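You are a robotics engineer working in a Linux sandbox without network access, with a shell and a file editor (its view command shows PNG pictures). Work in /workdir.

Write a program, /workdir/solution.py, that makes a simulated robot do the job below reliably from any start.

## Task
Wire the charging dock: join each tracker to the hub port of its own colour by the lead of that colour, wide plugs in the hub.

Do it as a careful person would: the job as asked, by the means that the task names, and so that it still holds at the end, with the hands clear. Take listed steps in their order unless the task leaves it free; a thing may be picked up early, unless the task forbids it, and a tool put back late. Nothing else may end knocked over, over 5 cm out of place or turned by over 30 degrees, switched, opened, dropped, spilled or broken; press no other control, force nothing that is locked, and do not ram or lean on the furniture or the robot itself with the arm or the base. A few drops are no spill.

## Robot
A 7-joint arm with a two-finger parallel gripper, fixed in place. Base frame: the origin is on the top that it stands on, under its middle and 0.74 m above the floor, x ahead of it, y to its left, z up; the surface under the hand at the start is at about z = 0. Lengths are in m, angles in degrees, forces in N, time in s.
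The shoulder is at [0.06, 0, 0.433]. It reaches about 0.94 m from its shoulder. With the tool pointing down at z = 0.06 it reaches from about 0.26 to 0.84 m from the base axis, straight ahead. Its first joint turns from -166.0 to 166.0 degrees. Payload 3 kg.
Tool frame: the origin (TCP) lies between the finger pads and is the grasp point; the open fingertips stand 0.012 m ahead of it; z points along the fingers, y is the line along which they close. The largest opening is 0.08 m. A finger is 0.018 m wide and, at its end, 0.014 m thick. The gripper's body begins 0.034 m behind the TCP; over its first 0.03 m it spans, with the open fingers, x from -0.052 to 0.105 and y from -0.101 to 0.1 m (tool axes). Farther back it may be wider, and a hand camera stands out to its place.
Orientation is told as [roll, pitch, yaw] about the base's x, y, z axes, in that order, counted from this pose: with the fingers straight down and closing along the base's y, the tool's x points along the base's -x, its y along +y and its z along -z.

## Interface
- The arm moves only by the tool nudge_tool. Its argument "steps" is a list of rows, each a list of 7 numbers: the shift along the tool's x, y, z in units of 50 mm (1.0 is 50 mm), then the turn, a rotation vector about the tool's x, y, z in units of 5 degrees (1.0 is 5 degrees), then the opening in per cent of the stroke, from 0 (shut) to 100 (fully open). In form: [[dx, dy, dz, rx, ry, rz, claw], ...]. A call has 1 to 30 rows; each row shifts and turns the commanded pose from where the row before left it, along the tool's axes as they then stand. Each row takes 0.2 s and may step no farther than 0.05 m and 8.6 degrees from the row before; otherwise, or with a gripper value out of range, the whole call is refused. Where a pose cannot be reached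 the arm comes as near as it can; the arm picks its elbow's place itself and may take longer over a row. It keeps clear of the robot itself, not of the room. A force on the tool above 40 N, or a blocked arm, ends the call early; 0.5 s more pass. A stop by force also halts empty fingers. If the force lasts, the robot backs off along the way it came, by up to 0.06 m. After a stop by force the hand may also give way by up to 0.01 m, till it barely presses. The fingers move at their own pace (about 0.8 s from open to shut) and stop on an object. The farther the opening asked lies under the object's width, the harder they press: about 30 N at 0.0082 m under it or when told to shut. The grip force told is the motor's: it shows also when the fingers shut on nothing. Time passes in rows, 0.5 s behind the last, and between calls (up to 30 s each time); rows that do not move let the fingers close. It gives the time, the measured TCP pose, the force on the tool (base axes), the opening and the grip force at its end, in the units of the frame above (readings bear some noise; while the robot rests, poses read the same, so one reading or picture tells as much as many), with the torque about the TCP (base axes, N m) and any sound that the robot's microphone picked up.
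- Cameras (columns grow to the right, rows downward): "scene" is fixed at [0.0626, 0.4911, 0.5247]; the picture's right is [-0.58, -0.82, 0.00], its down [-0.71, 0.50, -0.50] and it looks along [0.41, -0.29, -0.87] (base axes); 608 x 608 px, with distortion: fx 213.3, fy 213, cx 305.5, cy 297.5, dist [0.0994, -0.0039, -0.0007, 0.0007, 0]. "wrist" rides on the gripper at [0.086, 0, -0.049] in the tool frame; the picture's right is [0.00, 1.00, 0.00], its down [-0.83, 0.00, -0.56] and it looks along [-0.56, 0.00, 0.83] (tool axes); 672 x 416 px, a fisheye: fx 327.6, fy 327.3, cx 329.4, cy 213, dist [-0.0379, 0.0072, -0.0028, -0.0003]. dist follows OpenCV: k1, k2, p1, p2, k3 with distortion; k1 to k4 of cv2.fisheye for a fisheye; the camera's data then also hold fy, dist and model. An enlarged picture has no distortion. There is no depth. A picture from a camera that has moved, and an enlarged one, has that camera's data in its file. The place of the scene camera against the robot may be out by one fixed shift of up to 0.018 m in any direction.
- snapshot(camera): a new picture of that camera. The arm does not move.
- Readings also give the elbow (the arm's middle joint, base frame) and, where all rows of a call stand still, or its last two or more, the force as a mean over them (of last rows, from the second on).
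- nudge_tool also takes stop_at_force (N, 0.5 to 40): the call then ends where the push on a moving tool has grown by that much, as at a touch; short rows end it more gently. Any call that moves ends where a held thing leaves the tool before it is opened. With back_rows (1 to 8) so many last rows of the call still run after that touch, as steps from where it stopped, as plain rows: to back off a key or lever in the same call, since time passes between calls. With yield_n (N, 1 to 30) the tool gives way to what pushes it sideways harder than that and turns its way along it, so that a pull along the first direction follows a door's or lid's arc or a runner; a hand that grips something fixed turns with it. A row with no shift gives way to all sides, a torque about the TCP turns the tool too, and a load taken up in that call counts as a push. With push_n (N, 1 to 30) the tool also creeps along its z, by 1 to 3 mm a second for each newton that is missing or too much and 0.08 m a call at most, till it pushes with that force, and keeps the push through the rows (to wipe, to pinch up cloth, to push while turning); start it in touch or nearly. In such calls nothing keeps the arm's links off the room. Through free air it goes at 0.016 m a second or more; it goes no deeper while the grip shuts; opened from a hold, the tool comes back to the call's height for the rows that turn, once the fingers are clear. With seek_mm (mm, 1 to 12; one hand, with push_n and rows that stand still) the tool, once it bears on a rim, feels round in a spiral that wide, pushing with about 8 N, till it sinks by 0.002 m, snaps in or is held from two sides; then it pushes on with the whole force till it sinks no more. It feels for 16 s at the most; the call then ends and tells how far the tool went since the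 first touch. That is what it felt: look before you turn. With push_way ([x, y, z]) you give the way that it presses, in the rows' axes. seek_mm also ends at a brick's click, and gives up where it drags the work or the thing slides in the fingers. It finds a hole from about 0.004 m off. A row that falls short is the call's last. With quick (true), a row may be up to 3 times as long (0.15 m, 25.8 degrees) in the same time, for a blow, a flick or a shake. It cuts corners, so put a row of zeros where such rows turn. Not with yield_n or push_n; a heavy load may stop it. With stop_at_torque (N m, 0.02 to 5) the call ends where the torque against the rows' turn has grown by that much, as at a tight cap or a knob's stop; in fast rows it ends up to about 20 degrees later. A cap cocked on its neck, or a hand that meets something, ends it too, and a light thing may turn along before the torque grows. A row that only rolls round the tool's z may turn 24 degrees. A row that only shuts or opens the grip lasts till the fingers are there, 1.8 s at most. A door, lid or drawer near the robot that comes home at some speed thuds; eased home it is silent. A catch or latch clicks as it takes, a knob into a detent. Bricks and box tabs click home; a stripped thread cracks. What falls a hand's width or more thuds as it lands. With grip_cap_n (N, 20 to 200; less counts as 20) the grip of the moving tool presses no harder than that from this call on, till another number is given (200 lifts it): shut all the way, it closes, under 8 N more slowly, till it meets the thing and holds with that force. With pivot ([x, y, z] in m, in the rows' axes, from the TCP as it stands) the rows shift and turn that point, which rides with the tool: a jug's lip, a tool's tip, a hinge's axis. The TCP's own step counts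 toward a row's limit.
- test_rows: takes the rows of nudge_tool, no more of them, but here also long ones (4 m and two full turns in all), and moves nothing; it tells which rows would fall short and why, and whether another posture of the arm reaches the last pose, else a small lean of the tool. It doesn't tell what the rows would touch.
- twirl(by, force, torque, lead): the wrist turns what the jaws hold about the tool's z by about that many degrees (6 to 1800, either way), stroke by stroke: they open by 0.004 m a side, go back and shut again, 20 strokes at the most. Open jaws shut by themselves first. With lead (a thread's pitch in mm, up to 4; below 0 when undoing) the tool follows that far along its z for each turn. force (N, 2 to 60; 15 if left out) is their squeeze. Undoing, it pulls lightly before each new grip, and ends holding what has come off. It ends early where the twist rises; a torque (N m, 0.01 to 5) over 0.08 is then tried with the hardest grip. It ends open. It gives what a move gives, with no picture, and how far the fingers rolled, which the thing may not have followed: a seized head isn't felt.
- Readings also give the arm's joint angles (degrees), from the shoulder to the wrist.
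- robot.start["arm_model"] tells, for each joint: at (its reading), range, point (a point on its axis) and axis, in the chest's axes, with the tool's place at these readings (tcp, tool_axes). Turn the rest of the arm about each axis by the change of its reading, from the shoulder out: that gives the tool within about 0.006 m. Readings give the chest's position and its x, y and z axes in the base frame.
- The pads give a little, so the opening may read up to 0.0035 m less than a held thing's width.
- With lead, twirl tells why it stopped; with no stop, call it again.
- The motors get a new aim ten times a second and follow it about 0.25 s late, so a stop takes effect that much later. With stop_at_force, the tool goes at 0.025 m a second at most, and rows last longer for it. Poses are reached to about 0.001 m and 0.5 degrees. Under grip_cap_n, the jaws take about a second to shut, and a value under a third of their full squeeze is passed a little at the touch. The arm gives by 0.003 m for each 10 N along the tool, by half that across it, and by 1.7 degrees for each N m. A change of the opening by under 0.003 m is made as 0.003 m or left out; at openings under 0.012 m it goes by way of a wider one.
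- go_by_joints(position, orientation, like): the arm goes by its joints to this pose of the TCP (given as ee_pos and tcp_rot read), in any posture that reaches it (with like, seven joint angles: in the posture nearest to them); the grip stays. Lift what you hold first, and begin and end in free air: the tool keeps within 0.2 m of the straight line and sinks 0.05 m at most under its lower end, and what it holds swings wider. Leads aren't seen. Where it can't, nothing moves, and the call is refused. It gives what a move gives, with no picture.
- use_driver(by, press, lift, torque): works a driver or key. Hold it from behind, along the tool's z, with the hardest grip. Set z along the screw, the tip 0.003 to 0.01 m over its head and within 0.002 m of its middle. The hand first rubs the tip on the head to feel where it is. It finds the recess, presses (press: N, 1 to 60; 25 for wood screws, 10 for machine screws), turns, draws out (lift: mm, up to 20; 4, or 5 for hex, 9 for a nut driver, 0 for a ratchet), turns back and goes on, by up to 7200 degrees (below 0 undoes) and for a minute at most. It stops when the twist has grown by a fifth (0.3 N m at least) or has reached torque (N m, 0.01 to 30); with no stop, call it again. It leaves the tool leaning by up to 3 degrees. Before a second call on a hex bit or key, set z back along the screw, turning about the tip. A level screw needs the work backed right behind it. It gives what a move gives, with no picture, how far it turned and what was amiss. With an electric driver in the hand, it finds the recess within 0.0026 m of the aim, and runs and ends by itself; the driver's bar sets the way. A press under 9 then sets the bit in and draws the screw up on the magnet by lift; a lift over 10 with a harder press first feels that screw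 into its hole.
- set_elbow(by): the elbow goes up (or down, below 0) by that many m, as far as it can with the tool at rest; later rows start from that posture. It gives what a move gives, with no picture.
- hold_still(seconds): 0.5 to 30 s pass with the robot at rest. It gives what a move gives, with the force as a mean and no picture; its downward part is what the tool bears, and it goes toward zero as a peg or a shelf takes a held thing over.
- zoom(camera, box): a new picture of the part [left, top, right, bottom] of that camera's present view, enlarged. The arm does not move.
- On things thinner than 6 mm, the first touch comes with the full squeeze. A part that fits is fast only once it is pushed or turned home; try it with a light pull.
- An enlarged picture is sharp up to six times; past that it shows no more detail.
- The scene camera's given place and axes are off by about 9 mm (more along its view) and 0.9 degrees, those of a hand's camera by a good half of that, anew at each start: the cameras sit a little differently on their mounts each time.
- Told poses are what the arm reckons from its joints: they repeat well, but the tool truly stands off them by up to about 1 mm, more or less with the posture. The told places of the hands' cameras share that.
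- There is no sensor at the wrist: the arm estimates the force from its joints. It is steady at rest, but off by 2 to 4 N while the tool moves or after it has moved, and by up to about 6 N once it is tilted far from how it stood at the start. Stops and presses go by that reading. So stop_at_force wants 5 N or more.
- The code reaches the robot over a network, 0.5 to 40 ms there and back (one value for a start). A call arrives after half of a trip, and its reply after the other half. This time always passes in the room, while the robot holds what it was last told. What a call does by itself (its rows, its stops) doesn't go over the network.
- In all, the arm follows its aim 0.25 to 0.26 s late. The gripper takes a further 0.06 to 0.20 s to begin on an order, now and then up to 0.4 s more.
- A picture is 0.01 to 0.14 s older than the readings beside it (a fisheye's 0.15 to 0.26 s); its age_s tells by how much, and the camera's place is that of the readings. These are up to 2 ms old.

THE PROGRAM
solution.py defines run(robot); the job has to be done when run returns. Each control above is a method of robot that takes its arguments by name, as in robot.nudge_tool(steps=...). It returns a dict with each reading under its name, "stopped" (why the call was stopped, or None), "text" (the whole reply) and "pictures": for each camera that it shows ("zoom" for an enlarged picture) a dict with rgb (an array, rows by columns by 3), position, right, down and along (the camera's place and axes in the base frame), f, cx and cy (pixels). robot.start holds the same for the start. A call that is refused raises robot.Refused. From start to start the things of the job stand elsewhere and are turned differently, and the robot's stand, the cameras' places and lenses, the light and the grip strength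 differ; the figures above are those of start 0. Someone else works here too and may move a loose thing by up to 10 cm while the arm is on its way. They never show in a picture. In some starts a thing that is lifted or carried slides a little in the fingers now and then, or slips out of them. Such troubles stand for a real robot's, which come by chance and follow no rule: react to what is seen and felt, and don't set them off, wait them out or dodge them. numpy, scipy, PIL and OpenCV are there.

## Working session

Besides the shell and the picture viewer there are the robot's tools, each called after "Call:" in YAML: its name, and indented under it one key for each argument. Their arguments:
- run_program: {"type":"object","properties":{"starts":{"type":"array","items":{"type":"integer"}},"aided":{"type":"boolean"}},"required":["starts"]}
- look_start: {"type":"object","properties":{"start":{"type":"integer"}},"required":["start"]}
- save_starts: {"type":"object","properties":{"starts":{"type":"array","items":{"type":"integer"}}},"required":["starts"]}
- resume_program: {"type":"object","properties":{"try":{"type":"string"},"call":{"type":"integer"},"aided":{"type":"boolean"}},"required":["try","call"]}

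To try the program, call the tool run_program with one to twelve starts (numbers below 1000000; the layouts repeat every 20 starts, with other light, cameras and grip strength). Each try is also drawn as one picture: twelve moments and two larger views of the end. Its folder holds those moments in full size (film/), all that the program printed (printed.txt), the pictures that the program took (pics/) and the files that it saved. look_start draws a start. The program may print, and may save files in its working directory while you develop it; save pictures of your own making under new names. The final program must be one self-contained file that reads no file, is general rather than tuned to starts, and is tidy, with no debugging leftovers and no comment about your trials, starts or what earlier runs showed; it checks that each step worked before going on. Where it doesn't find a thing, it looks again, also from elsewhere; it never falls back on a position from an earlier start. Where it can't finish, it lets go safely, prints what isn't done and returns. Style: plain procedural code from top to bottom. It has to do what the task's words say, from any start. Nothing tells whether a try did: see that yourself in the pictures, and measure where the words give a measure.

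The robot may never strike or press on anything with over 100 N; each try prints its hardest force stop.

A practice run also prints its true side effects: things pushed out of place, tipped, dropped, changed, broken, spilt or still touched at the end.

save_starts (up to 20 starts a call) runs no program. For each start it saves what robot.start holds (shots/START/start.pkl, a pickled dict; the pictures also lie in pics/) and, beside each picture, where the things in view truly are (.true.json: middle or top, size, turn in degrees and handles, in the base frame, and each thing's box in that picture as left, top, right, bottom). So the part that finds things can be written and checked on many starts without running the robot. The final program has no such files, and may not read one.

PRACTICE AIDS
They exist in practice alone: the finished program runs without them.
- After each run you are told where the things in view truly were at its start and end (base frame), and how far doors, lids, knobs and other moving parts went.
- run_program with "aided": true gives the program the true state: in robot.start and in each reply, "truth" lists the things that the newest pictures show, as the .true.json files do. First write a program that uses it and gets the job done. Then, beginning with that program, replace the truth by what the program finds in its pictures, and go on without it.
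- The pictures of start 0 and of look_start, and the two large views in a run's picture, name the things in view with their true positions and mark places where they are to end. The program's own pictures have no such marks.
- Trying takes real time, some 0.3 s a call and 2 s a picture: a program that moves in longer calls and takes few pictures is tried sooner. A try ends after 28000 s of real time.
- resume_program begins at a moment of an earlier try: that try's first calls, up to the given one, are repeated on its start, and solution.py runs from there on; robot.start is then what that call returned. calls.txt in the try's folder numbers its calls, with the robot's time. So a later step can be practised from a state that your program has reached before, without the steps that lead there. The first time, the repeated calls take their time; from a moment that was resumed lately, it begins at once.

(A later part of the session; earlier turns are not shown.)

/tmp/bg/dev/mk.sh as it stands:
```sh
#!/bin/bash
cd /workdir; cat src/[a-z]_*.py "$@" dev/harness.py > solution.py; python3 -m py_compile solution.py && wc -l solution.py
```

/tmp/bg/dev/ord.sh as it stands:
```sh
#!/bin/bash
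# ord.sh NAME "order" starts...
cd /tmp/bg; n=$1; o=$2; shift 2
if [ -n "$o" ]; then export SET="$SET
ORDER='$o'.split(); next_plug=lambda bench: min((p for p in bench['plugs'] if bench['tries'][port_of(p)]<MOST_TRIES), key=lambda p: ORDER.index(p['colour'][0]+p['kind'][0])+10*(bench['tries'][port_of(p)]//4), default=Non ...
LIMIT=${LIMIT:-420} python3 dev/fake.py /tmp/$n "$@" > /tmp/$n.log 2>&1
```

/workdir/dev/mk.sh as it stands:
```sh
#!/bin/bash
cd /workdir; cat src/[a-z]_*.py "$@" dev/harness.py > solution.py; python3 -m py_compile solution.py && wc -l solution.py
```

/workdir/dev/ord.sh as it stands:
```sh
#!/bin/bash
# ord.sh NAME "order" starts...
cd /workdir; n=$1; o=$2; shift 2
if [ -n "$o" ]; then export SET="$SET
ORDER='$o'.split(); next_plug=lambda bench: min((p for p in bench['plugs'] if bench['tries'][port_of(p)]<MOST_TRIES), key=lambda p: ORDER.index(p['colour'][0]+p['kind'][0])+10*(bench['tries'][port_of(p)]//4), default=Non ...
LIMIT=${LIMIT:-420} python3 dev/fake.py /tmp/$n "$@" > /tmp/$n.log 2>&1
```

```bash
cd /workdir; sed -n 1,60p dev/fake.py; tail -40 dev/fake.py; cat dev/fv.sh; cat dev/rv.sh
```

```text
"""Run the program's sources on my own cable model. usage: fake.py OUTDIR START..."""
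import sys; sys.path.insert(0,'dev')
import os; os.environ['OMP_NUM_THREADS']=os.environ['OPENBLAS_NUM_THREADS']='1'
from phys import *
import contextlib,traceback
np.set_printoptions(suppress=True,linewidth=170,legacy='1.25')
class Robot:
    Refused=Exception; has=False
    def __init__(s,n):
        rg=np.random.default_rng(n); f=rg.uniform(.8,1.25) if n>=20 else 1
        s.w=w=World(n,seed=n//20*n,EI=PAR['EI']*f); s.o=np.array([w.hx,w.fy,0]); s.p,s.A=w.pose(); s.t=0; s.n=0; s.op=.03; s.film=[]; s.hard=0; s.stiff=set(); s.start=s.rep(); s.pops=0
    def rep(s,stopped=None,quiet=False):
        w=s.w; p,A=w.pose(); F=w.force(); s.n+=1; wd=w.width(); wd=wd-.0007 if s.op==0 and wd>.008 else wd-.0008 if s.op==0 and wd>.004 else max(wd-.002,.0015*s.has) if s.op==0 else wd
        r=dict(t=round(s.t,1),ee_pos=(p+s.o).tolist(),tcp_rot=Rot.from_matrix(A@TD).as_euler('xyz',degrees=True).tolist(),force=F.tolist(),gripper_width=round(wd,4),stopped=stopped,text='')
        if w.heard: r['heard']=w.heard; s.pops+=w.heard.count('pop')
        print('  #%d %.0f'%(s.n,s.t),(p*1000).round(1),np.round(r['tcp_rot']),'F',F.round(),'w',round(wd*1000,1),w.heard,stopped or ''); w.heard=''; return r
    def test_rows(s,steps):
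        A=s.A; ok=True; h=None
        for r in steps:
            A=A@Rot.from_rotvec(np.radians(np.array(r[3:6])*5)).as_matrix(); g=np.degrees(np.arctan2(A[1,0],A[0,0]))
            h=(g+252)%360-252 if h is None else h+(g-h+180)%360-180; ok&=-215<h<65
        return {'text':'every row is in reach' if ok else 'would fall short'}
    def held(s):
        w=s.w; p,A=w.pose()
        if s.op>0 or w.width()<.002: return None
        k=min(w.eq,key=lambda k:np.linalg.norm(w.plug(*k)[0]-p-A[:,2]*.008-A[:,0]*.008)); return k if np.linalg.norm(w.plug(*k)[0]-p)<.05 else None
    def near_port(s,k):
        w=s.w; p,R=w.plug(*k); tip=p+R[:,0]*TP[k[1]]
        for q,u in PORTS.items():
            e=np.array([u,0,.034])-tip
            if q[1]==k[1] and np.hypot(e[0],e[2])<.0037 and e[1]>-.008 and R[1,0]<-.975 and abs(R[2,2])>.96: return q,e
        return None,None
    def nudge_tool(s,steps,stop_at_force=None,push_n=None,seek_mm=None,push_way=None,**o):
        assert 1<=len(steps)<=30; w=s.w; s.t+=.5; d=w.d
        if seek_mm:
            s.t+=3; k=s.held(); q,e=s.near_port(k) if k else (None,None)
            if q is None or q!=k:
                w.run(.2); print('   [no port]',k,q); return s.rep()
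            w.run(.2,d.ctrl[:6]+np.r_[e*[1,0,1],0,0,0]); p,R=w.plug(*k)
            w.run(.5,d.ctrl[:6]+np.r_[0,.0138-p[1],0,0,0,0],stop=lambda:np.linalg.norm(w.force())>15); w.run(.1); p,R=w.plug(*k); s.p,s.A=w.pose()
            if p[1]<.0155:
                w.fresh=k; w.m.site_quat[w.m.site('s'+k[0]+k[1]).id]=Rot.from_matrix(Rot.from_euler('z',-90,degrees=True).as_matrix()*[1,np.sign(R[2,2]),np.sign(R[2,2])]).as_quat(scalar_first=True)
                d.eq_active[w.eq[k]]=1; site=w.m.site_pos[w.m.site('s'+k[0]+k[1]).id]; site[1]=.014
                if w.rg.random()<float(os.environ.get('STIFF',0)): s.stiff.add(k); site[1]=.017; w.run(.2,d.ctrl[:6]+np.r_[0,.003,0,0,0,0]); s.p,s.A=w.pose()
                else: w.heard+='snap'; s.stiff.discard(k)
                w.run(.1); return s.rep('it sank')
            d.ctrl[:6]=w.six(s.p,s.A); return s.rep('it sank')
        if stop_at_force and stop_at_force>30:
            k=s.held(); s.t+=2
            if k in s.stiff and w.rg.random()<.6: s.stiff.discard(k); w.m.site_pos[w.m.site('s'+k[0]+k[1]).id][1]=.014; w.fresh=k; w.heard+='snap'; w.run(.2,d.ctrl[:6]-np.r_[0,.003,0,0,0,0]); s.p,s.A=w.pose()
            return s.rep('the force on the tool changed')
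        P=[]; p,A=s.p,s.A
        for r in steps:
            r=np.array(r); assert np.linalg.norm(r[:3])<=1.0001 and np.linalg.norm(r[3:6])*5<=8.6 and 0<=r[6]<=100.001,r
            p=p+A@r[:3]*.05; A=A@Rot.from_rotvec(np.radians(r[3:6]*5)).as_matrix(); P.append((p,A,r[6]*.0008,np.linalg.norm(r[:3])*.05))
        F0=w.force(); lim=lambda:np.linalg.norm(w.force())>40 or (stop_at_force and np.linalg.norm(w.force()-F0)>stop_at_force)
        shut=s.op>0 and steps[-1][6]==0
        if steps[0][6]>0: w.pinch(False)
        had=s.op==0 and w.width()>.003; ran=False; sink=np.zeros(3)
        for p,A,op,dist in P:
            if not w.run(T*(.5 if stop_at_force else 1),w.six(p,A),op,lim):
                print('   [touch]',*{(w.m.body(w.m.geom_bodyid[c.geom[0]]).name,w.m.body(w.m.geom_bodyid[c.geom[1]]).name,tuple((c.pos*1000).round().tolist())) for c in d.contact if set(c.geom)&w.hg}); f=np.linalg.norm(w.force()); s.hard=max(s.hard,f); s.p,s.A=w.pose(); w.run(.15,w.six(s.p,s.A)); return s.rep('the force on the tool changed' if f<40 else 'passed its limit')
            s.p,s.A=p,A
            if had and op==0 and w.width()<.001: return s.rep('the held thing left the tool')
        if ran: w.run(.2,w=s.op)
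        if shut: h=w.pinch(True); s.has=bool(h); print('   [held]',*h)
        w.fresh=getattr(w,'fresh',None) if s.op==0 else None
        return s.rep()
    def snapshot(s,camera): return {'pictures':{'wrist':s.zoom(camera,[128,0,544,416])['pictures']['zoom']}}
    def zoom(s,camera,box):
        p,A=s.w.pose(); c=p+A@np.array([0.0855,0.0,-0.0495]); A=A@CAX; dx,dy=((box[0]+box[2])/2-330)/327,((box[1]+box[3])/2-213)/327; A=A@Rot.from_rotvec([-dy,dx,0]).as_matrix(); f=336/np.tan((box[2]-box[0])/2/327)
        def proj(Q): q=(Q-c)@A; return q[:,:2]/np.maximum(q[:,2:],1e-3)*f+335.5,q[:,2]
        s.t+=.7; return {'pictures':{'zoom':dict(position=c+s.o,right=A[:,0],down=A[:,1],along=A[:,2],f=f,cx=335.5,cy=335.5,rgb=s.w.paint(proj,c,(672,672),f))}}
World.calm=1
def one(out,n,code):
    t0=time.time(); G={}
    with open(f'{out}/{n}.txt','w',buffering=1) as f, contextlib.redirect_stdout(f):
        r=Robot(n); exec(compile(code,'solution.py','exec'),G); G["LIMIT"]=int(os.environ.get("LIMIT",1200)); exec(os.environ.get("SET",""),G)
        G['find_ports']=lambda arm:(G['work_from'](arm,r.o,np.eye(3)),dict(PORTS))[1]
        def in_hand(arm,bench,plug,expected,*_):
            for k in G['missing'](bench,plug['colour']):
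                p,R=r.w.plug(plug['colour'],k); pose=np.r_[p,np.arctan2(R[1,0],R[0,0]),np.arcsin(R[2,0])]; e=pose-expected
                if np.linalg.norm(e[:3])<.014 and abs(e[3])<.25 and abs(e[4])<.45 and abs(R[2,1])<.3: print('in hand',k,(e*1000).round(1)); return k,pose+r.w.rg.normal(size=5)*[.0003,.001,.001,.01,.02]
        G['see_in_hand']=in_hand
        def shot(label):
            im=r.w.top()[:,:,::-1].copy(); cv2.putText(im,f'{len(r.film)} {label}',(5,282),0,.6,(0,0,0),2); r.film.append(im)
        def pr(*a,**k):
            if str(a[0]).startswith('====='): shot(f'{a[1]} {a[2]}'); a=(a[0],len(r.film)-1)+a[1:]
            print(*a,**k)
        G['print']=pr; err=''
        try: G['run'](r)
        except Exception: traceback.print_exc(file=f); err='ERROR'
        shot('end')
    F=r.film; pickle.dump([cv2.imencode('.png',i)[1] for i in F],open(f'{out}/{n}.pkl','wb'))
    left=[c[0]+k[0] for (c,k),e in r.w.eq.items() if not r.w.d.eq_active[e] or (c,k) in r.stiff]
    print(n,'OK ' if not left else 'FAIL '+' '.join(left),err,'ops',len(F)-1,'pops',r.pops,'t %.0f hard %.0f cpu %.0f'%(r.t,r.hard,time.time()-t0),flush=True)
if __name__=='__main__':
    out=sys.argv[1]; os.makedirs(out,exist_ok=True); code=''.join(open(f).read() for f in sorted(glob.glob('src/[a-z]_*.py'))); open(out+'/code.py','w').write(code)
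    from multiprocessing import Pool
    with Pool(2,maxtasksperchild=1) as p: p.starmap(one,[(out,int(n),code) for n in sys.argv[2:]],1)
#!/bin/bash
# compact stand-in trace
grep -v '^  #' $1/$2.txt | grep -v '^in hand\|^seek snap\|^{\|^survey\|^seat' | awk '/^=====/{printf "\n%s ", substr($0,7); next}{printf "| %s ", $0}' | sed 's/  */ /g; s/ False//; s/step \[-\?0. -\?0.\] //; s/out \[-\?0. -\?0.\] //; s/ refused 0//; s/run-in 0 //; s/roll 0 //; s/turn 0 //' | cut -c1-${3:-230}; echo
#!/bin/bash
# compact real trace, one line per op
awk '/^  #/{ if ($2 ~ /^[0-9]/) t=$2; n=$1; if ($0 ~ /pop/) printf "| POP%s ", n; if ($0 ~ /limit|left the/) printf "| STOP%s ", n; next} /^=====/{printf "\n%s t%d %s ", n, t, substr($0,7); next} /^survey/{printf "| survey "; next} /^{/{next} {printf "| %s ", $0}' $1/trace.txt | sed 's/  */ /g; s/ False//; s/step \[-\?0. -\?0.\] //; s/out \[-\?0. -\?0.\] //; s/ refused 0//; s/run-in 0 //; s/roll 0 //; s/turn 0 //; s/\[ /[/g; s/ \]/]/g' | cut -c1-${2:-420}; echo
```

```bash
cd /workdir; cp -r src dev/src_019; (LIMIT=700 STIFF=0.1 dev/ord.sh r19 '' 2 8 11 13 3 18 19 0 1 4 5 6 7 9 10 12 14 15 16 17 &) ; sleep 570; cat /tmp/r19.log; for n in 2 8; do dev/fv.sh /tmp/r19 $n; done
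```

```text
2 OK   ops 29 pops 1 t 519 hard 30 cpu 498

0 green narrow 1.0 [-74.8 93. ] -35 -0.41 | grip body at 0 tilt 25 open 18 price 0.05 | [held] greennarrow 
1 green wide 1.0 [-42.7 49.4] 52 0.28 | grip body at 0 tilt 14 roll -8 open 22 price 0.24 | [held] greenwide 
2 red wide 1.0 [138.7 164.6] 2 0.43 | grip collar at -23 tilt 7 open 22 run-in 48 price 2.18 | [touch] ('yellow12', 'f1', (115.0, 148.0, 2.0)) ('yellow13', 'f1', (115.0, 148.0, 3.0)) ('yellow13', 'f1', (114.0, 147.0, 3.0)) | take 
3 red wide 1.0 [139. 163.4] 1 0.44 | grip cord at -40 tilt 7 open 12 out [-2. 60.] price 3.97 | [held] red1 | put down [145. 120.] 0 
4 red wide 0.97 [149. 125.3] -3 0.36 | grip collar at -23 tilt 7 open 12 run-in -2 price 0.81 | [held] redwide 
5 red narrow 0.78 [-82.7 61.1] -17 -0.2 | grip body at -3 tilt 25 roll 8 open 18 run-in 34 price 2.58 | [touch] ('green0', 'f-1', (-61.0, 40.0, 34.0)) ('greenwide', 'f-1', (-66.0, 27.0, 38.0)) ('greenwide', 'f-1', (-65.0, 27.0, 38
6 red narrow 0.74 [-84.2 57.7] -20 -0.24 | grip body at -3 tilt 14 roll 8 open 18 run-in 24 price 3.13 | [touch] ('green0', 'f-1', (-58.0, 52.0, 32.0)) | [held] rednarrow | put down [-95. 145.] 0 
7 red narrow 0.76 [-106.1 165.9] 61 -0.01 | grip body at 0 tilt 25 open 18 price 0.34 | [held] rednarrow | take failed 0.0 0.0137 
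8 red narrow 0.71 [-110.7 165.9] 73 0.04 | grip body at -3 tilt 7 turn -10 open 22 run-in 33 price 2.20 | [held] rednarrow | take failed 0.0 0.0139 
9 red narrow 0.72 [-132. 164.] 87 -0.16 | grip body at -3 tilt 14 turn 10 open 22 run-in 33 out [-34. 2.] price 4.57 | [held] rednarrow | take failed 0.0 0.014 
10 yellow wide 1.0 [149.3 20.3] -10 0.44 | grip collar at -23 tilt 7 open 12 run-in -2 price 0.50 | [held] yellowwide 
11 yellow narrow 0.99 [60.2 43.9] 55 -0.36 | grip body at 0 tilt 14 roll -11 open 18 price 0.33 | [held] yellownarrow 
12 blue wide 1.0 [-126.7 53.3] 11 0.44 | grip body at -3 tilt 25 open 22 run-in 23 price 2.30 | [held] bluewide | seek 2.6 None | [pop] ('blue', 'wide') | [held] bluewide | press False False 0.0041 [0.3110975026884506, -0.03865805
13 blue wide 0.87 [56. 25.9] 26 0.28 | grip body at 0 tilt 14 roll -8 open 22 price 0.24 | [held] bluewide | put down [ 10. 120.] 52 
14 blue wide 0.9 [ 3.9 121.2] 45 0.32 | grip body at 0 tilt 14 open 22 price 0.13 | [touch] ('bluewide', 'f1', (-11.0, 119.0, 8.0)) ('bluewide', 'f1', (-11.0, 120.0, 8.0)) | take failed 8.2 
15 blue wide 0.96 [ -4.9 117.3] 39 0.47 | grip collar at -23 tilt 7 open 12 run-in -2 price 0.82 | [touch] ('blue0', 'f1', (-34.0, 138.0, 4.0)) ('blue0', 'f1', (-29.0, 136.0, 4.0)) | [held] | take failed 3.3 0.0 
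16 blue wide 1.0 [-11.5 106.6] 29 0.44 | grip body at -3 tilt 25 open 22 run-in 13 price 1.50 | [held] bluewide 
17 blue narrow 0.99 [-211.9 19.8] -39 -0.34 | grip body at 1 tilt 35 turn 19 roll 4 open 27 price 0.91 | [held] bluenarrow | take failed -0.0 0.0151 
18 blue narrow 0.99 [-214.8 20.1] -36 -0.42 | grip body at 1 tilt 35 turn 19 roll 4 open 27 price 2.91 | [held] bluenarrow | take failed 0.0 0.0153 
19 blue narrow 0.99 [-217.4 20.2] -36 -0.4 | grip any at -12 tilt 30 turn 14 roll 4 open 24 price 4.02 | [held] bluenarrow | take failed 0.0 0.0122 
20 blue narrow 0.99 [-217.1 20.1] -35 -0.35 | grip cord at -24 tilt 7 turn 18 open 18 out [35. 49.] price 4.35 | [held] | take failed 0.0 0.0 
21 blue narrow 0.99 [-217.7 19.6] -42 -0.49 | grip cord at -20 tilt 20 turn 22 open 18 out [40. 45.] price 5.24 | [held] blue15 | put down [-140. 60.] -52 | [touch] ('red8', 'f-1', (-95.0, 75.0, 7.0)) ('blue15', 'f-1', (-101.0, 94
22 blue narrow 0.98 [-130. 51.8] -25 -0.42 | grip body at 0 tilt 25 open 18 price 0.38 | [held] bluenarrow 
23 white wide 0.79 [-229.2 104.1] 1 0.2 | grip collar at -23 tilt 7 open 12 run-in -1 out [-1. 28.] price 0.50 | [held] whitewide 
24 white narrow 0.86 [-217.6 116.1] -71 -0.23 | grip body at -3 tilt 25 open 18 run-in 33 price 2.12 | [held] whitenarrow 
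25 red narrow 0.76 [-53.7 176.1] 50 0.01 | grip collar at -23 tilt 7 open 18 run-in 12 out [-18. 15.] price 2.24 | [held] rednarrow | take failed 1.1 0.0138 
26 red narrow 0.76 [-61.4 181.4] 57 -0.02 | grip collar at -23 tilt 7 open 18 run-in 12 out [-11. 8.] price 3.62 | [held] rednarrow | take failed 0.0 0.0138 
27 red narrow 0.75 [-70.2 184.5] 60 0.0 | grip any at 0 tilt 7 turn -14 open 24 price 3.88 | [held] rednarrow | taut 0 None [-0.7266168711366366, 0.42863122639358897, 0.2772841526362696] | put down [-265. 187.] -122 
28 red narrow 1.0 [-281.2 201.6] -128 -0.51 | grip body at -3 tilt 25 turn 10 open 22 run-in 24 price 0.60 refused 3 | [held] rednarrow | All five leads are plugged in. 


0 yellow wide 1.0 [ 21.7 116.2] -4 0.34 | grip body at -3 tilt 14 open 22 run-in 34 out [ 2. 32.] price 2.19 | [touch] ('green15', 'f-1', (34.0, 94.0, 3.0)) | take failed 3.0 
1 yellow wide 1.0 [ 21.8 115.9] -4 0.34 | grip body at -3 tilt 25 open 22 run-in 34 out [ 2. 33.] price 3.24 | [touch] ('green15', 'f-1', (34.0, 92.0, 3.0)) | take failed 3.0 
2 yellow wide 1.0 [ 21.9 115.7] -4 0.44 | grip collar at -23 tilt 7 open 22 run-in 48 out [ 3. 53.] price 3.62 | [touch] ('green14', 'f-1', (34.0, 99.0, 3.0)) ('green14', 'f-1', (34.0, 98.0, 3.0)) ('green15', 'f-1', (34.0, 98.0, 3
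3 yellow wide 1.0 [ 21.8 115.5] -4 0.38 | grip body at -3 tilt 7 open 22 run-in 34 out [ 2. 33.] price 4.58 | [touch] ('green15', 'f-1', (34.0, 93.0, 3.0)) | [held] yellowwide 
4 yellow narrow 1.0 [-61.7 93.3] -41 -0.41 | grip body at 0 tilt 14 open 18 price 0.00 | [held] yellownarrow 
5 green narrow 0.72 [32.5 57.3] -7 -0.26 | grip cord at -36 tilt 7 open 12 out [ 7. 60.] price 3.91 | [held] green14 | put down [-35. 120.] -17 
6 green narrow 0.99 [-35.1 118.6] -24 -0.43 | grip body at 0 tilt 25 open 18 price 0.05 | [held] greennarrow 
7 green wide 0.93 [40.5 81.8] 75 0.24 | grip cord at -20 tilt 7 turn -22 open 18 out [-58. 16.] price 4.07 | [held] green0 | put down [-170. 60.] 0 | [touch] ('bluenarrow', 'f1', (-171.0, 113.0, 9.0)) ('green0', 'f-1', (-168.0, 10
8 green wide 1.0 [-185.8 57.6] -20 0.42 | grip body at 1 tilt 35 open 22 price 0.30 | [held] greenwide 
9 red wide 1.0 [120.5 140.1] 53 0.43 | grip collar at -23 tilt 7 open 12 run-in -2 out [-42. 32.] price 1.76 | [held] redwide 
10 red narrow 0.99 [-133.5 122.9] -53 -0.5 | grip body at 0 tilt 25 open 18 price 0.05 | [held] rednarrow | seek 2.5 None | [pop] ('red', 'narrow') | [touch] ('rednarrow', 'f1', (115.0, 37.0, 34.0)) ('rednarrow', 'f1', (115.0, 33.
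11 red narrow 0.99 [115.2 22.2] 32 -0.33 | grip body at 0 tilt 14 roll -8 open 18 price 0.24 | [held] rednarrow | put down [100. 60.] 17 
12 red narrow 0.92 [95.6 65. ] 44 -0.46 | grip body at 0 tilt 14 roll -8 open 18 price 0.37 | [held] rednarrow | seek 2.8 None | press True False 0.011 [1.957782645360216, -0.06093188834398875, -4.290335730069467] 
13 blue wide 1.0 [-118.7 74.6] -16 0.44 | grip body at 0 tilt 25 open 22 price 0.05 | [held] bluewide 
14 blue narrow 1.0 [-201.6 51.6] -52 -0.46 | grip cord at -100 tilt 7 turn 4 open 12 out [45. 39.] price 4.87 | [held] blue11 | put down [-110. 60.] -52 
15 blue narrow 0.69 [-141.5 118.8] -81 True 0.01 | grip tipping at 0 tilt 2 turn -180 roll -16 open 0 out [28. 5.] price 2.71 | [held] | [touch] ('green10', 'f1', (-149.0, 109.0, 16.0)) ('bluenarrow', 'f1', (-150.0, 116.0, 14.0)) 
16 blue narrow 0.77 [-145.6 116.7] -77 -0.04 | grip cord at -84 tilt 7 turn 9 open 12 out [59. 11.] price 4.64 | [held] blue13 | put down [-125. 60.] -52 | [touch] ('blue12', 'f-1', (-37.0, 124.0, 22.0)) ('blue13', 'f-1', (-43.0, 
17 blue narrow 0.92 [-70.1 130.2] 80 -0.5 | grip any at -24 tilt 30 open 12 out [-52. 9.] price 7.69 | [touch] ('green7', 'f1', (-103.0, 125.0, 3.0)) | [held] | take failed 2.9 0.0 
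18 blue narrow 0.79 [-65.7 132.5] 64 True -0.31 | grip tipping at 0 tilt 2 roll -16 open 0 out [-24. 12.] price 3.00 | [held] | [touch] ('bluenarrow', 'f-1', (-73.0, 138.0, 14.0)) ('bluenarrow', 'f-1', (-56.0, 131.0, 14.0)) 
19 blue narrow 0.72 [-65.6 132.4] 77 True -0.03 | grip any at 0 tilt 7 open 15 out [-13. 3.] price 6.07 | [touch] ('bluenarrow', 'f-1', (-72.0, 142.0, 9.0)) ('blue15', 'f1', (-77.0, 123.0, 9.0)) | [held] | take failed 9.5 0.0 
20 white wide 0.94 [-221.3 22. ] 13 0.42 | grip cord at -48 tilt 20 turn -4 open 12 out [-13. 59.] price 4.22 | [held] white2 | put down [-140. 60.] 17 
21 white narrow 0.74 [-241.4 45.3] -12 -0.07 | grip cord at -36 tilt 7 open 12 out [12. 59.] price 3.91 | [held] white14 | put down [-260. 100.] 0 
22 white narrow 0.9 [-267.3 100.5] -4 -0.2 | grip body at 0 tilt 25 open 18 price 0.05 | [held] whitenarrow 
23 white wide 0.68 [-181.8 105.7] -68 0.04 | grip cord at -36 tilt 7 turn 50 open 12 out [47. 37.] price 3.95 | [held] 
24 white wide 0.69 [-178.5 101.9] -62 -0.18 | grip cord at -44 tilt 7 turn 55 open 12 out [45. 40.] price 4.26 | [held] | take failed 0.0 0.0 
25 white wide 0.59 [-179.5 110.3] -97 0.15 | grip cord at -76 tilt 20 turn 105 open 12 out [52. 31.] price 5.72 | [held] | take failed 0.0 0.0 
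26 blue narrow 0.0 [-34.2 199.8] -180 0.0 | grip cord at -128 tilt 20 turn -27 open 18 out [ -0. -60.] price 6.33 refused 5 | [touch] ('bluenarrow', 'f-1', (-59.0, 133.0, 9.0)) | [held] | take failed 8.7 0.0 
27 blue narrow 0.49 [-71.2 243.2] -44 True -0.41 | grip any at -12 tilt 7 open 15 out [24. 25.] price 7.79 | [touch] ('bluenarrow', 'f1', (-74.0, 252.0, 12.0)) | [held] | take failed 9.7 0.0 
28 white wide 0.74 [-187.9 93.9] -109 0.19 | grip cord at -44 tilt 7 turn 59 open 12 out [60. 2.] price 7.57 | [held] | take failed 0.1 0.0 
29 white wide 0.83 [-188.4 51.6] -87 0.23 | grip cord at -60 tilt 20 turn 64 open 12 out [54. 27.] price 8.41 | [held] white2 
```

```bash
cd /workdir; cat /tmp/r19.log; ps aux | grep fake.py | head -5; ls runs | tail -8; dev/mk.sh
```

```text
2 OK   ops 29 pops 1 t 519 hard 30 cpu 498
8 FAIL bn ww  ops 39 pops 1 t 712 hard 45 cpu 708
11 OK   ops 15 pops 0 t 316 hard 0 cpu 247
agent     8091  0.0  0.0   4320  2684 ?        S    20:30   0:00 grep fake.py
016_start44
017_start44
018_start62
018_start63
018_start65
018_start68
018_start73
018_start79
1537 solution.py
```

Call:
run_program:
  starts: [82,83,88,93,91,98]
  aided: true

```text
start 82: the program ran to its end; ended at 705 s after 370 calls; force stops 3, the hardest at 46 N; side effects: none; picture: runs/019_start82/film.png
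truly, at the start (base frame, m): red lead middle [0.381, 0.537, 0.0]; wide red plug middle [0.411, 0.438, 0.005], turned -180.0 degrees; narrow red plug middle [0.351, 0.439, 0.005], turned -180.0 degrees; yellow lead middle [0.427, 0.41, 0.004]; wide yellow plug middle [0.441, 0.309, 0.005], turned 171.0 degrees; narrow yellow plug middle [0.382, 0.319, 0.005], turned 171.0 degrees; green lead middle [0.283, 0.427, 0.002]; wide green plug middle [0.25, 0.329, 0.005], turned 145.0 degrees; narrow green plug middle [0.202, 0.364, 0.005], turned 145.0 degrees; blue lead middle [0.11, 0.455, 0.002]; wide blue plug middle [0.143, 0.356, 0.005], turned -179.0 degrees; narrow blue plug middle [0.083, 0.356, 0.005], turned -179.0 degrees; white lead middle [0.012, 0.473, 0.002]; wide white plug middle [0.046, 0.375, 0.005], turned -178.0 degrees; narrow white plug middle [-0.014, 0.374, 0.005], turned -178.0 degrees; cooler middle [-0.158, 0.443, 0.053], turned 180.0 degrees
truly, at the end (base frame, m): red lead middle [0.349, 0.351, 0.021]; wide red plug middle [0.246, 0.285, 0.034], turned 179.0 degrees; narrow red plug middle [0.394, 0.286, 0.034], turned 176.0 degrees; yellow lead middle [0.371, 0.407, 0.023]; wide yellow plug middle [0.275, 0.285, 0.033], turned -179.0 degrees; narrow yellow plug middle [0.425, 0.465, 0.005], turned -159.0 degrees; green lead middle [0.117, 0.37, 0.017]; wide green plug middle [0.216, 0.285, 0.034], turned -178.0 degrees; narrow green plug middle [0.014, 0.286, 0.034], turned 177.0 degrees; blue lead middle [0.213, 0.361, 0.021]; wide blue plug middle [0.332, 0.285, 0.034], turned -178.0 degrees; narrow blue plug middle [0.083, 0.296, 0.005], turned 139.0 degrees; white lead middle [0.202, 0.368, 0.019]; wide white plug middle [0.303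, 0.285, 0.034], turned 4.0 degrees; narrow white plug middle [0.091, 0.288, 0.033], turned 160.0 degrees; cooler middle [-0.158, 0.443, 0.053], turned 180.0 degrees
Not done: these plugs are not in their ports: narrow yellow, narrow blue
real s 3471 cpu 92.2

start 83: the program ran to its end; ended at 538 s after 295 calls; force stops 0; side effects: none; picture: runs/019_start83/film.png
truly, at the start (base frame, m): red lead middle [0.548, 0.388, 0.002]; wide red plug middle [0.526, 0.286, 0.005], turned 151.0 degrees; narrow red plug middle [0.474, 0.317, 0.005], turned 151.0 degrees; yellow lead middle [0.382, 0.342, 0.002]; wide yellow plug middle [0.418, 0.244, 0.005], turned -176.0 degrees; narrow yellow plug middle [0.358, 0.243, 0.005], turned -176.0 degrees; green lead middle [0.271, 0.365, 0.002]; wide green plug middle [0.304, 0.266, 0.005], turned -178.0 degrees; narrow green plug middle [0.244, 0.266, 0.005], turned -178.0 degrees; blue lead middle [0.191, 0.41, 0.002]; wide blue plug middle [0.189, 0.306, 0.005], turned 162.0 degrees; narrow blue plug middle [0.132, 0.325, 0.005], turned 162.0 degrees; white lead middle [0.021, 0.405, 0.002]; wide white plug middle [0.078, 0.318, 0.005], turned -164.0 degrees; narrow white plug middle [0.02, 0.302, 0.005], turned -164.0 degrees
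truly, at the end (base frame, m): red lead middle [0.368, 0.313, 0.02]; wide red plug middle [0.296, 0.235, 0.034], turned 180.0 degrees; narrow red plug middle [0.442, 0.236, 0.034], turned -177.0 degrees; yellow lead middle [0.418, 0.303, 0.019]; wide yellow plug middle [0.325, 0.235, 0.034], turned 180.0 degrees; narrow yellow plug middle [0.513, 0.236, 0.034], turned -175.0 degrees; green lead middle [0.187, 0.31, 0.021]; wide green plug middle [0.267, 0.235, 0.034], turned 179.0 degrees; narrow green plug middle [0.064, 0.236, 0.034], turned 178.0 degrees; blue lead middle [0.279, 0.311, 0.023]; wide blue plug middle [0.383, 0.235, 0.034], turned -179.0 degrees; narrow blue plug middle [0.207, 0.236, 0.034], turned 179.0 degrees; white lead middle [0.246, 0.314, 0.021]; wide white plug middle [0.354, 0.235, 0.034], turned -180.0 degrees; narrow white plug middle [0.134, 0.236, 0.036], turned -178.0 degrees; cooler middle [-0.109, 0.393, 0.053], turned 180.0 degrees
All five leads are plugged in.
real s 2272 cpu 75.6

start 88: the program ran to its end; ended at 574 s after 439 calls; force stops 0; side effects: none; picture: runs/019_start88/film.png
truly, at the start (base frame, m): red lead middle [0.373, 0.466, 0.002]; wide red plug middle [0.419, 0.372, 0.005], turned -170.0 degrees; narrow red plug middle [0.36, 0.364, 0.005], turned -170.0 degrees; yellow lead middle [0.275, 0.438, 0.002]; wide yellow plug middle [0.297, 0.337, 0.005], turned 175.0 degrees; narrow yellow plug middle [0.238, 0.343, 0.005], turned 175.0 degrees; green lead middle [0.333, 0.357, 0.007]; wide green plug middle [0.372, 0.262, 0.005], turned -177.0 degrees; narrow green plug middle [0.312, 0.26, 0.005], turned -177.0 degrees; blue lead middle [0.155, 0.432, 0.002]; wide blue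 plug middle [0.155, 0.328, 0.005], turned 163.0 degrees; narrow blue plug middle [0.098, 0.347, 0.005], turned 163.0 degrees; white lead middle [-0.017, 0.366, 0.002]; wide white plug middle [0.047, 0.284, 0.005], turned -159.0 degrees; narrow white plug middle [-0.01, 0.264, 0.005], turned -159.0 degrees; cooler middle [-0.158, 0.393, 0.053], turned 180.0 degrees
truly, at the end (base frame, m): red lead middle [0.318, 0.313, 0.019]; wide red plug middle [0.247, 0.235, 0.034], turned 178.0 degrees; narrow red plug middle [0.392, 0.236, 0.034], turned -175.0 degrees; yellow lead middle [0.37, 0.309, 0.025]; wide yellow plug middle [0.276, 0.235, 0.034], turned 179.0 degrees; narrow yellow plug middle [0.465, 0.236, 0.034], turned -178.0 degrees; green lead middle [0.135, 0.309, 0.019]; wide green plug middle [0.218, 0.235, 0.034], turned 178.0 degrees; narrow green plug middle [0.014, 0.236, 0.034], turned 177.0 degrees; blue lead middle [0.223, 0.305, 0.023]; wide blue plug middle [0.333, 0.235, 0.034], turned -180.0 degrees; narrow blue plug middle [0.156, 0.236, 0.034], turned -177.0 degrees; white lead middle [0.197, 0.316, 0.018]; wide white plug middle [0.304, 0.235, 0.035], turned -179.0 degrees; narrow white plug middle [0.086, 0.236, 0.034], turned 177.0 degrees; cooler middle [-0.158, 0.393, 0.053], turned 180.0 degrees
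All five leads are plugged in.
real s 2708 cpu 82.9

start 93: the program ran to its end; ended at 473 s after 260 calls; force stops 1, the hardest at 40 N; side effects: none; picture: runs/019_start93/film.png
truly, at the start (base frame, m): red lead middle [0.45, 0.506, 0.002]; wide red plug middle [0.509, 0.421, 0.005], turned -164.0 degrees; narrow red plug middle [0.452, 0.403, 0.005], turned -164.0 degrees; yellow lead middle [0.416, 0.515, 0.003]; wide yellow plug middle [0.4, 0.409, 0.005], turned 156.0 degrees; narrow yellow plug middle [0.348, 0.441, 0.005], turned 156.0 degrees; green lead middle [0.399, 0.416, 0.004]; wide green plug middle [0.446, 0.328, 0.005], turned -164.0 degrees; narrow green plug middle [0.388, 0.313, 0.005], turned -164.0 degrees; blue lead middle [0.232, 0.458, 0.002]; wide blue plug middle [0.275, 0.363, 0.005], turned -171.0 degrees; narrow blue plug middle [0.217, 0.357, 0.005], turned -175.0 degrees; white lead middle [0.181, 0.479, 0.004]; wide white plug middle [0.164, 0.376, 0.005], turned 154.0 degrees; narrow white plug middle [0.111, 0.404, 0.005], turned 154.0 degrees
truly, at the end (base frame, m): red lead middle [0.42, 0.361, 0.02]; wide red plug middle [0.346, 0.284, 0.034], turned 180.0 degrees; narrow red plug middle [0.493, 0.286, 0.034], turned -180.0 degrees; yellow lead middle [0.469, 0.36, 0.028]; wide yellow plug middle [0.376, 0.285, 0.034], turned 178.0 degrees; narrow yellow plug middle [0.565, 0.286, 0.034], turned -179.0 degrees; green lead middle [0.225, 0.367, 0.017]; wide green plug middle [0.317, 0.285, 0.034], turned -180.0 degrees; narrow green plug middle [0.113, 0.286, 0.034], turned -180.0 degrees; blue lead middle [0.34, 0.373, 0.019]; wide blue plug middle [0.433, 0.284, 0.034], turned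 -180.0 degrees; narrow blue plug middle [0.258, 0.286, 0.034], turned 178.0 degrees; white lead middle [0.295, 0.367, 0.023]; wide white plug middle [0.404, 0.284, 0.034], turned -180.0 degrees; narrow white plug middle [0.185, 0.286, 0.034], turned 180.0 degrees; cooler middle [-0.058, 0.443, 0.053], turned 180.0 degrees
All five leads are plugged in.
real s 2088 cpu 68.0

start 91: the program ran to its end; ended at 524 s after 295 calls; force stops 0; side effects: none; picture: runs/019_start91/film.png
truly, at the start (base frame, m): red lead middle [0.58, 0.464, 0.002]; wide red plug middle [0.617, 0.367, 0.005], turned -176.0 degrees; narrow red plug middle [0.557, 0.364, 0.005], turned -176.0 degrees; yellow lead middle [0.347, 0.518, 0.002]; wide yellow plug middle [0.403, 0.431, 0.005], turned -164.0 degrees; narrow yellow plug middle [0.345, 0.415, 0.005], turned -164.0 degrees; green lead middle [0.432, 0.417, 0.004]; wide green plug middle [0.469, 0.32, 0.005], turned -178.0 degrees; narrow green plug middle [0.409, 0.319, 0.005], turned -178.0 degrees; blue lead middle [0.186, 0.418, 0.002]; wide blue plug middle [0.258, 0.342, 0.005], turned -154.0 degrees; narrow blue plug middle [0.203, 0.317, 0.005], turned -154.0 degrees; white lead middle [0.074, 0.415, 0.002]; wide white plug middle [0.125, 0.324, 0.005], turned -167.0 degrees; narrow white plug middle [0.066, 0.312, 0.005], turned -167.0 degrees
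truly, at the end (base frame, m): red lead middle [0.418, 0.364, 0.02]; wide red plug middle [0.346, 0.284, 0.034], turned 180.0 degrees; narrow red plug middle [0.493, 0.286, 0.034], turned -179.0 degrees; yellow lead middle [0.435, 0.331, 0.026]; wide yellow plug middle [0.375, 0.285, 0.034], turned 180.0 degrees; narrow yellow plug middle [0.564, 0.286, 0.034], turned -178.0 degrees; green lead middle [0.242, 0.352, 0.02]; wide green plug middle [0.318, 0.285, 0.034], turned 178.0 degrees; narrow green plug middle [0.114, 0.286, 0.034], turned 178.0 degrees; blue lead middle [0.333, 0.37, 0.019]; wide blue plug middle [0.433, 0.284, 0.034], turned -180.0 degrees; narrow blue plug middle [0.257, 0.286, 0.034], turned 180.0 degrees; white lead middle [0.302, 0.364, 0.018]; wide white plug middle [0.404, 0.284, 0.034], turned -180.0 degrees; narrow white plug middle [0.185, 0.286, 0.034], turned 179.0 degrees; cooler middle [-0.058, 0.443, 0.053], turned 180.0 degrees
All five leads are plugged in.
real s 2389 cpu 84.3

start 98: the program ran to its end; ended at 707 s after 394 calls; force stops 2, the hardest at 40 N; side effects: none; picture: runs/019_start98/film.png
truly, at the start (base frame, m): red lead middle [0.468, 0.53, 0.001]; wide red plug middle [0.504, 0.432, 0.005], turned -177.0 degrees; narrow red plug middle [0.444, 0.431, 0.005], turned -177.0 degrees; yellow lead middle [0.518, 0.409, 0.004]; wide yellow plug middle [0.5, 0.308, 0.005], turned 152.0 degrees; narrow yellow plug middle [0.448, 0.337, 0.005], turned 152.0 degrees; green lead middle [0.299, 0.46, 0.002]; wide green plug middle [0.367, 0.38, 0.005], turned -155.0 degrees; narrow green plug middle [0.312, 0.358, 0.005], turned -157.0 degrees; blue lead middle [0.226, 0.482, 0.003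]; wide blue plug middle [0.253, 0.38, 0.005], turned -179.0 degrees; narrow blue plug middle [0.207, 0.387, 0.005], turned -175.0 degrees; white lead middle [0.138, 0.481, 0.002]; wide white plug middle [0.148, 0.376, 0.005], turned 174.0 degrees; narrow white plug middle [0.091, 0.392, 0.005], turned 166.0 degrees; cooler middle [-0.059, 0.443, 0.053], turned -180.0 degrees
truly, at the end (base frame, m): red lead middle [0.423, 0.367, 0.016]; wide red plug middle [0.345, 0.285, 0.034], turned -179.0 degrees; narrow red plug middle [0.492, 0.286, 0.034], turned -179.0 degrees; yellow lead middle [0.44, 0.387, 0.018]; wide yellow plug middle [0.297, 0.408, 0.007], turned -76.0 degrees; narrow yellow plug middle [0.562, 0.287, 0.034], turned -171.0 degrees; green lead middle [0.221, 0.369, 0.02]; wide green plug middle [0.317, 0.285, 0.034], turned -180.0 degrees; narrow green plug middle [0.114, 0.286, 0.034], turned 178.0 degrees; blue lead middle [0.336, 0.373, 0.023]; wide blue plug middle [0.432, 0.285, 0.034], turned -179.0 degrees; narrow blue plug middle [0.258, 0.286, 0.034], turned 177.0 degrees; white lead middle [0.223, 0.404, 0.016]; wide white plug middle [0.322, 0.351, 0.006], turned -146.0 degrees; narrow white plug middle [0.186, 0.286, 0.034], turned 176.0 degrees; cooler middle [-0.059, 0.443, 0.053], turned -180.0 degrees
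Not done: these plugs are not in their ports: wide yellow, wide white
real s 3338 cpu 102.1
```

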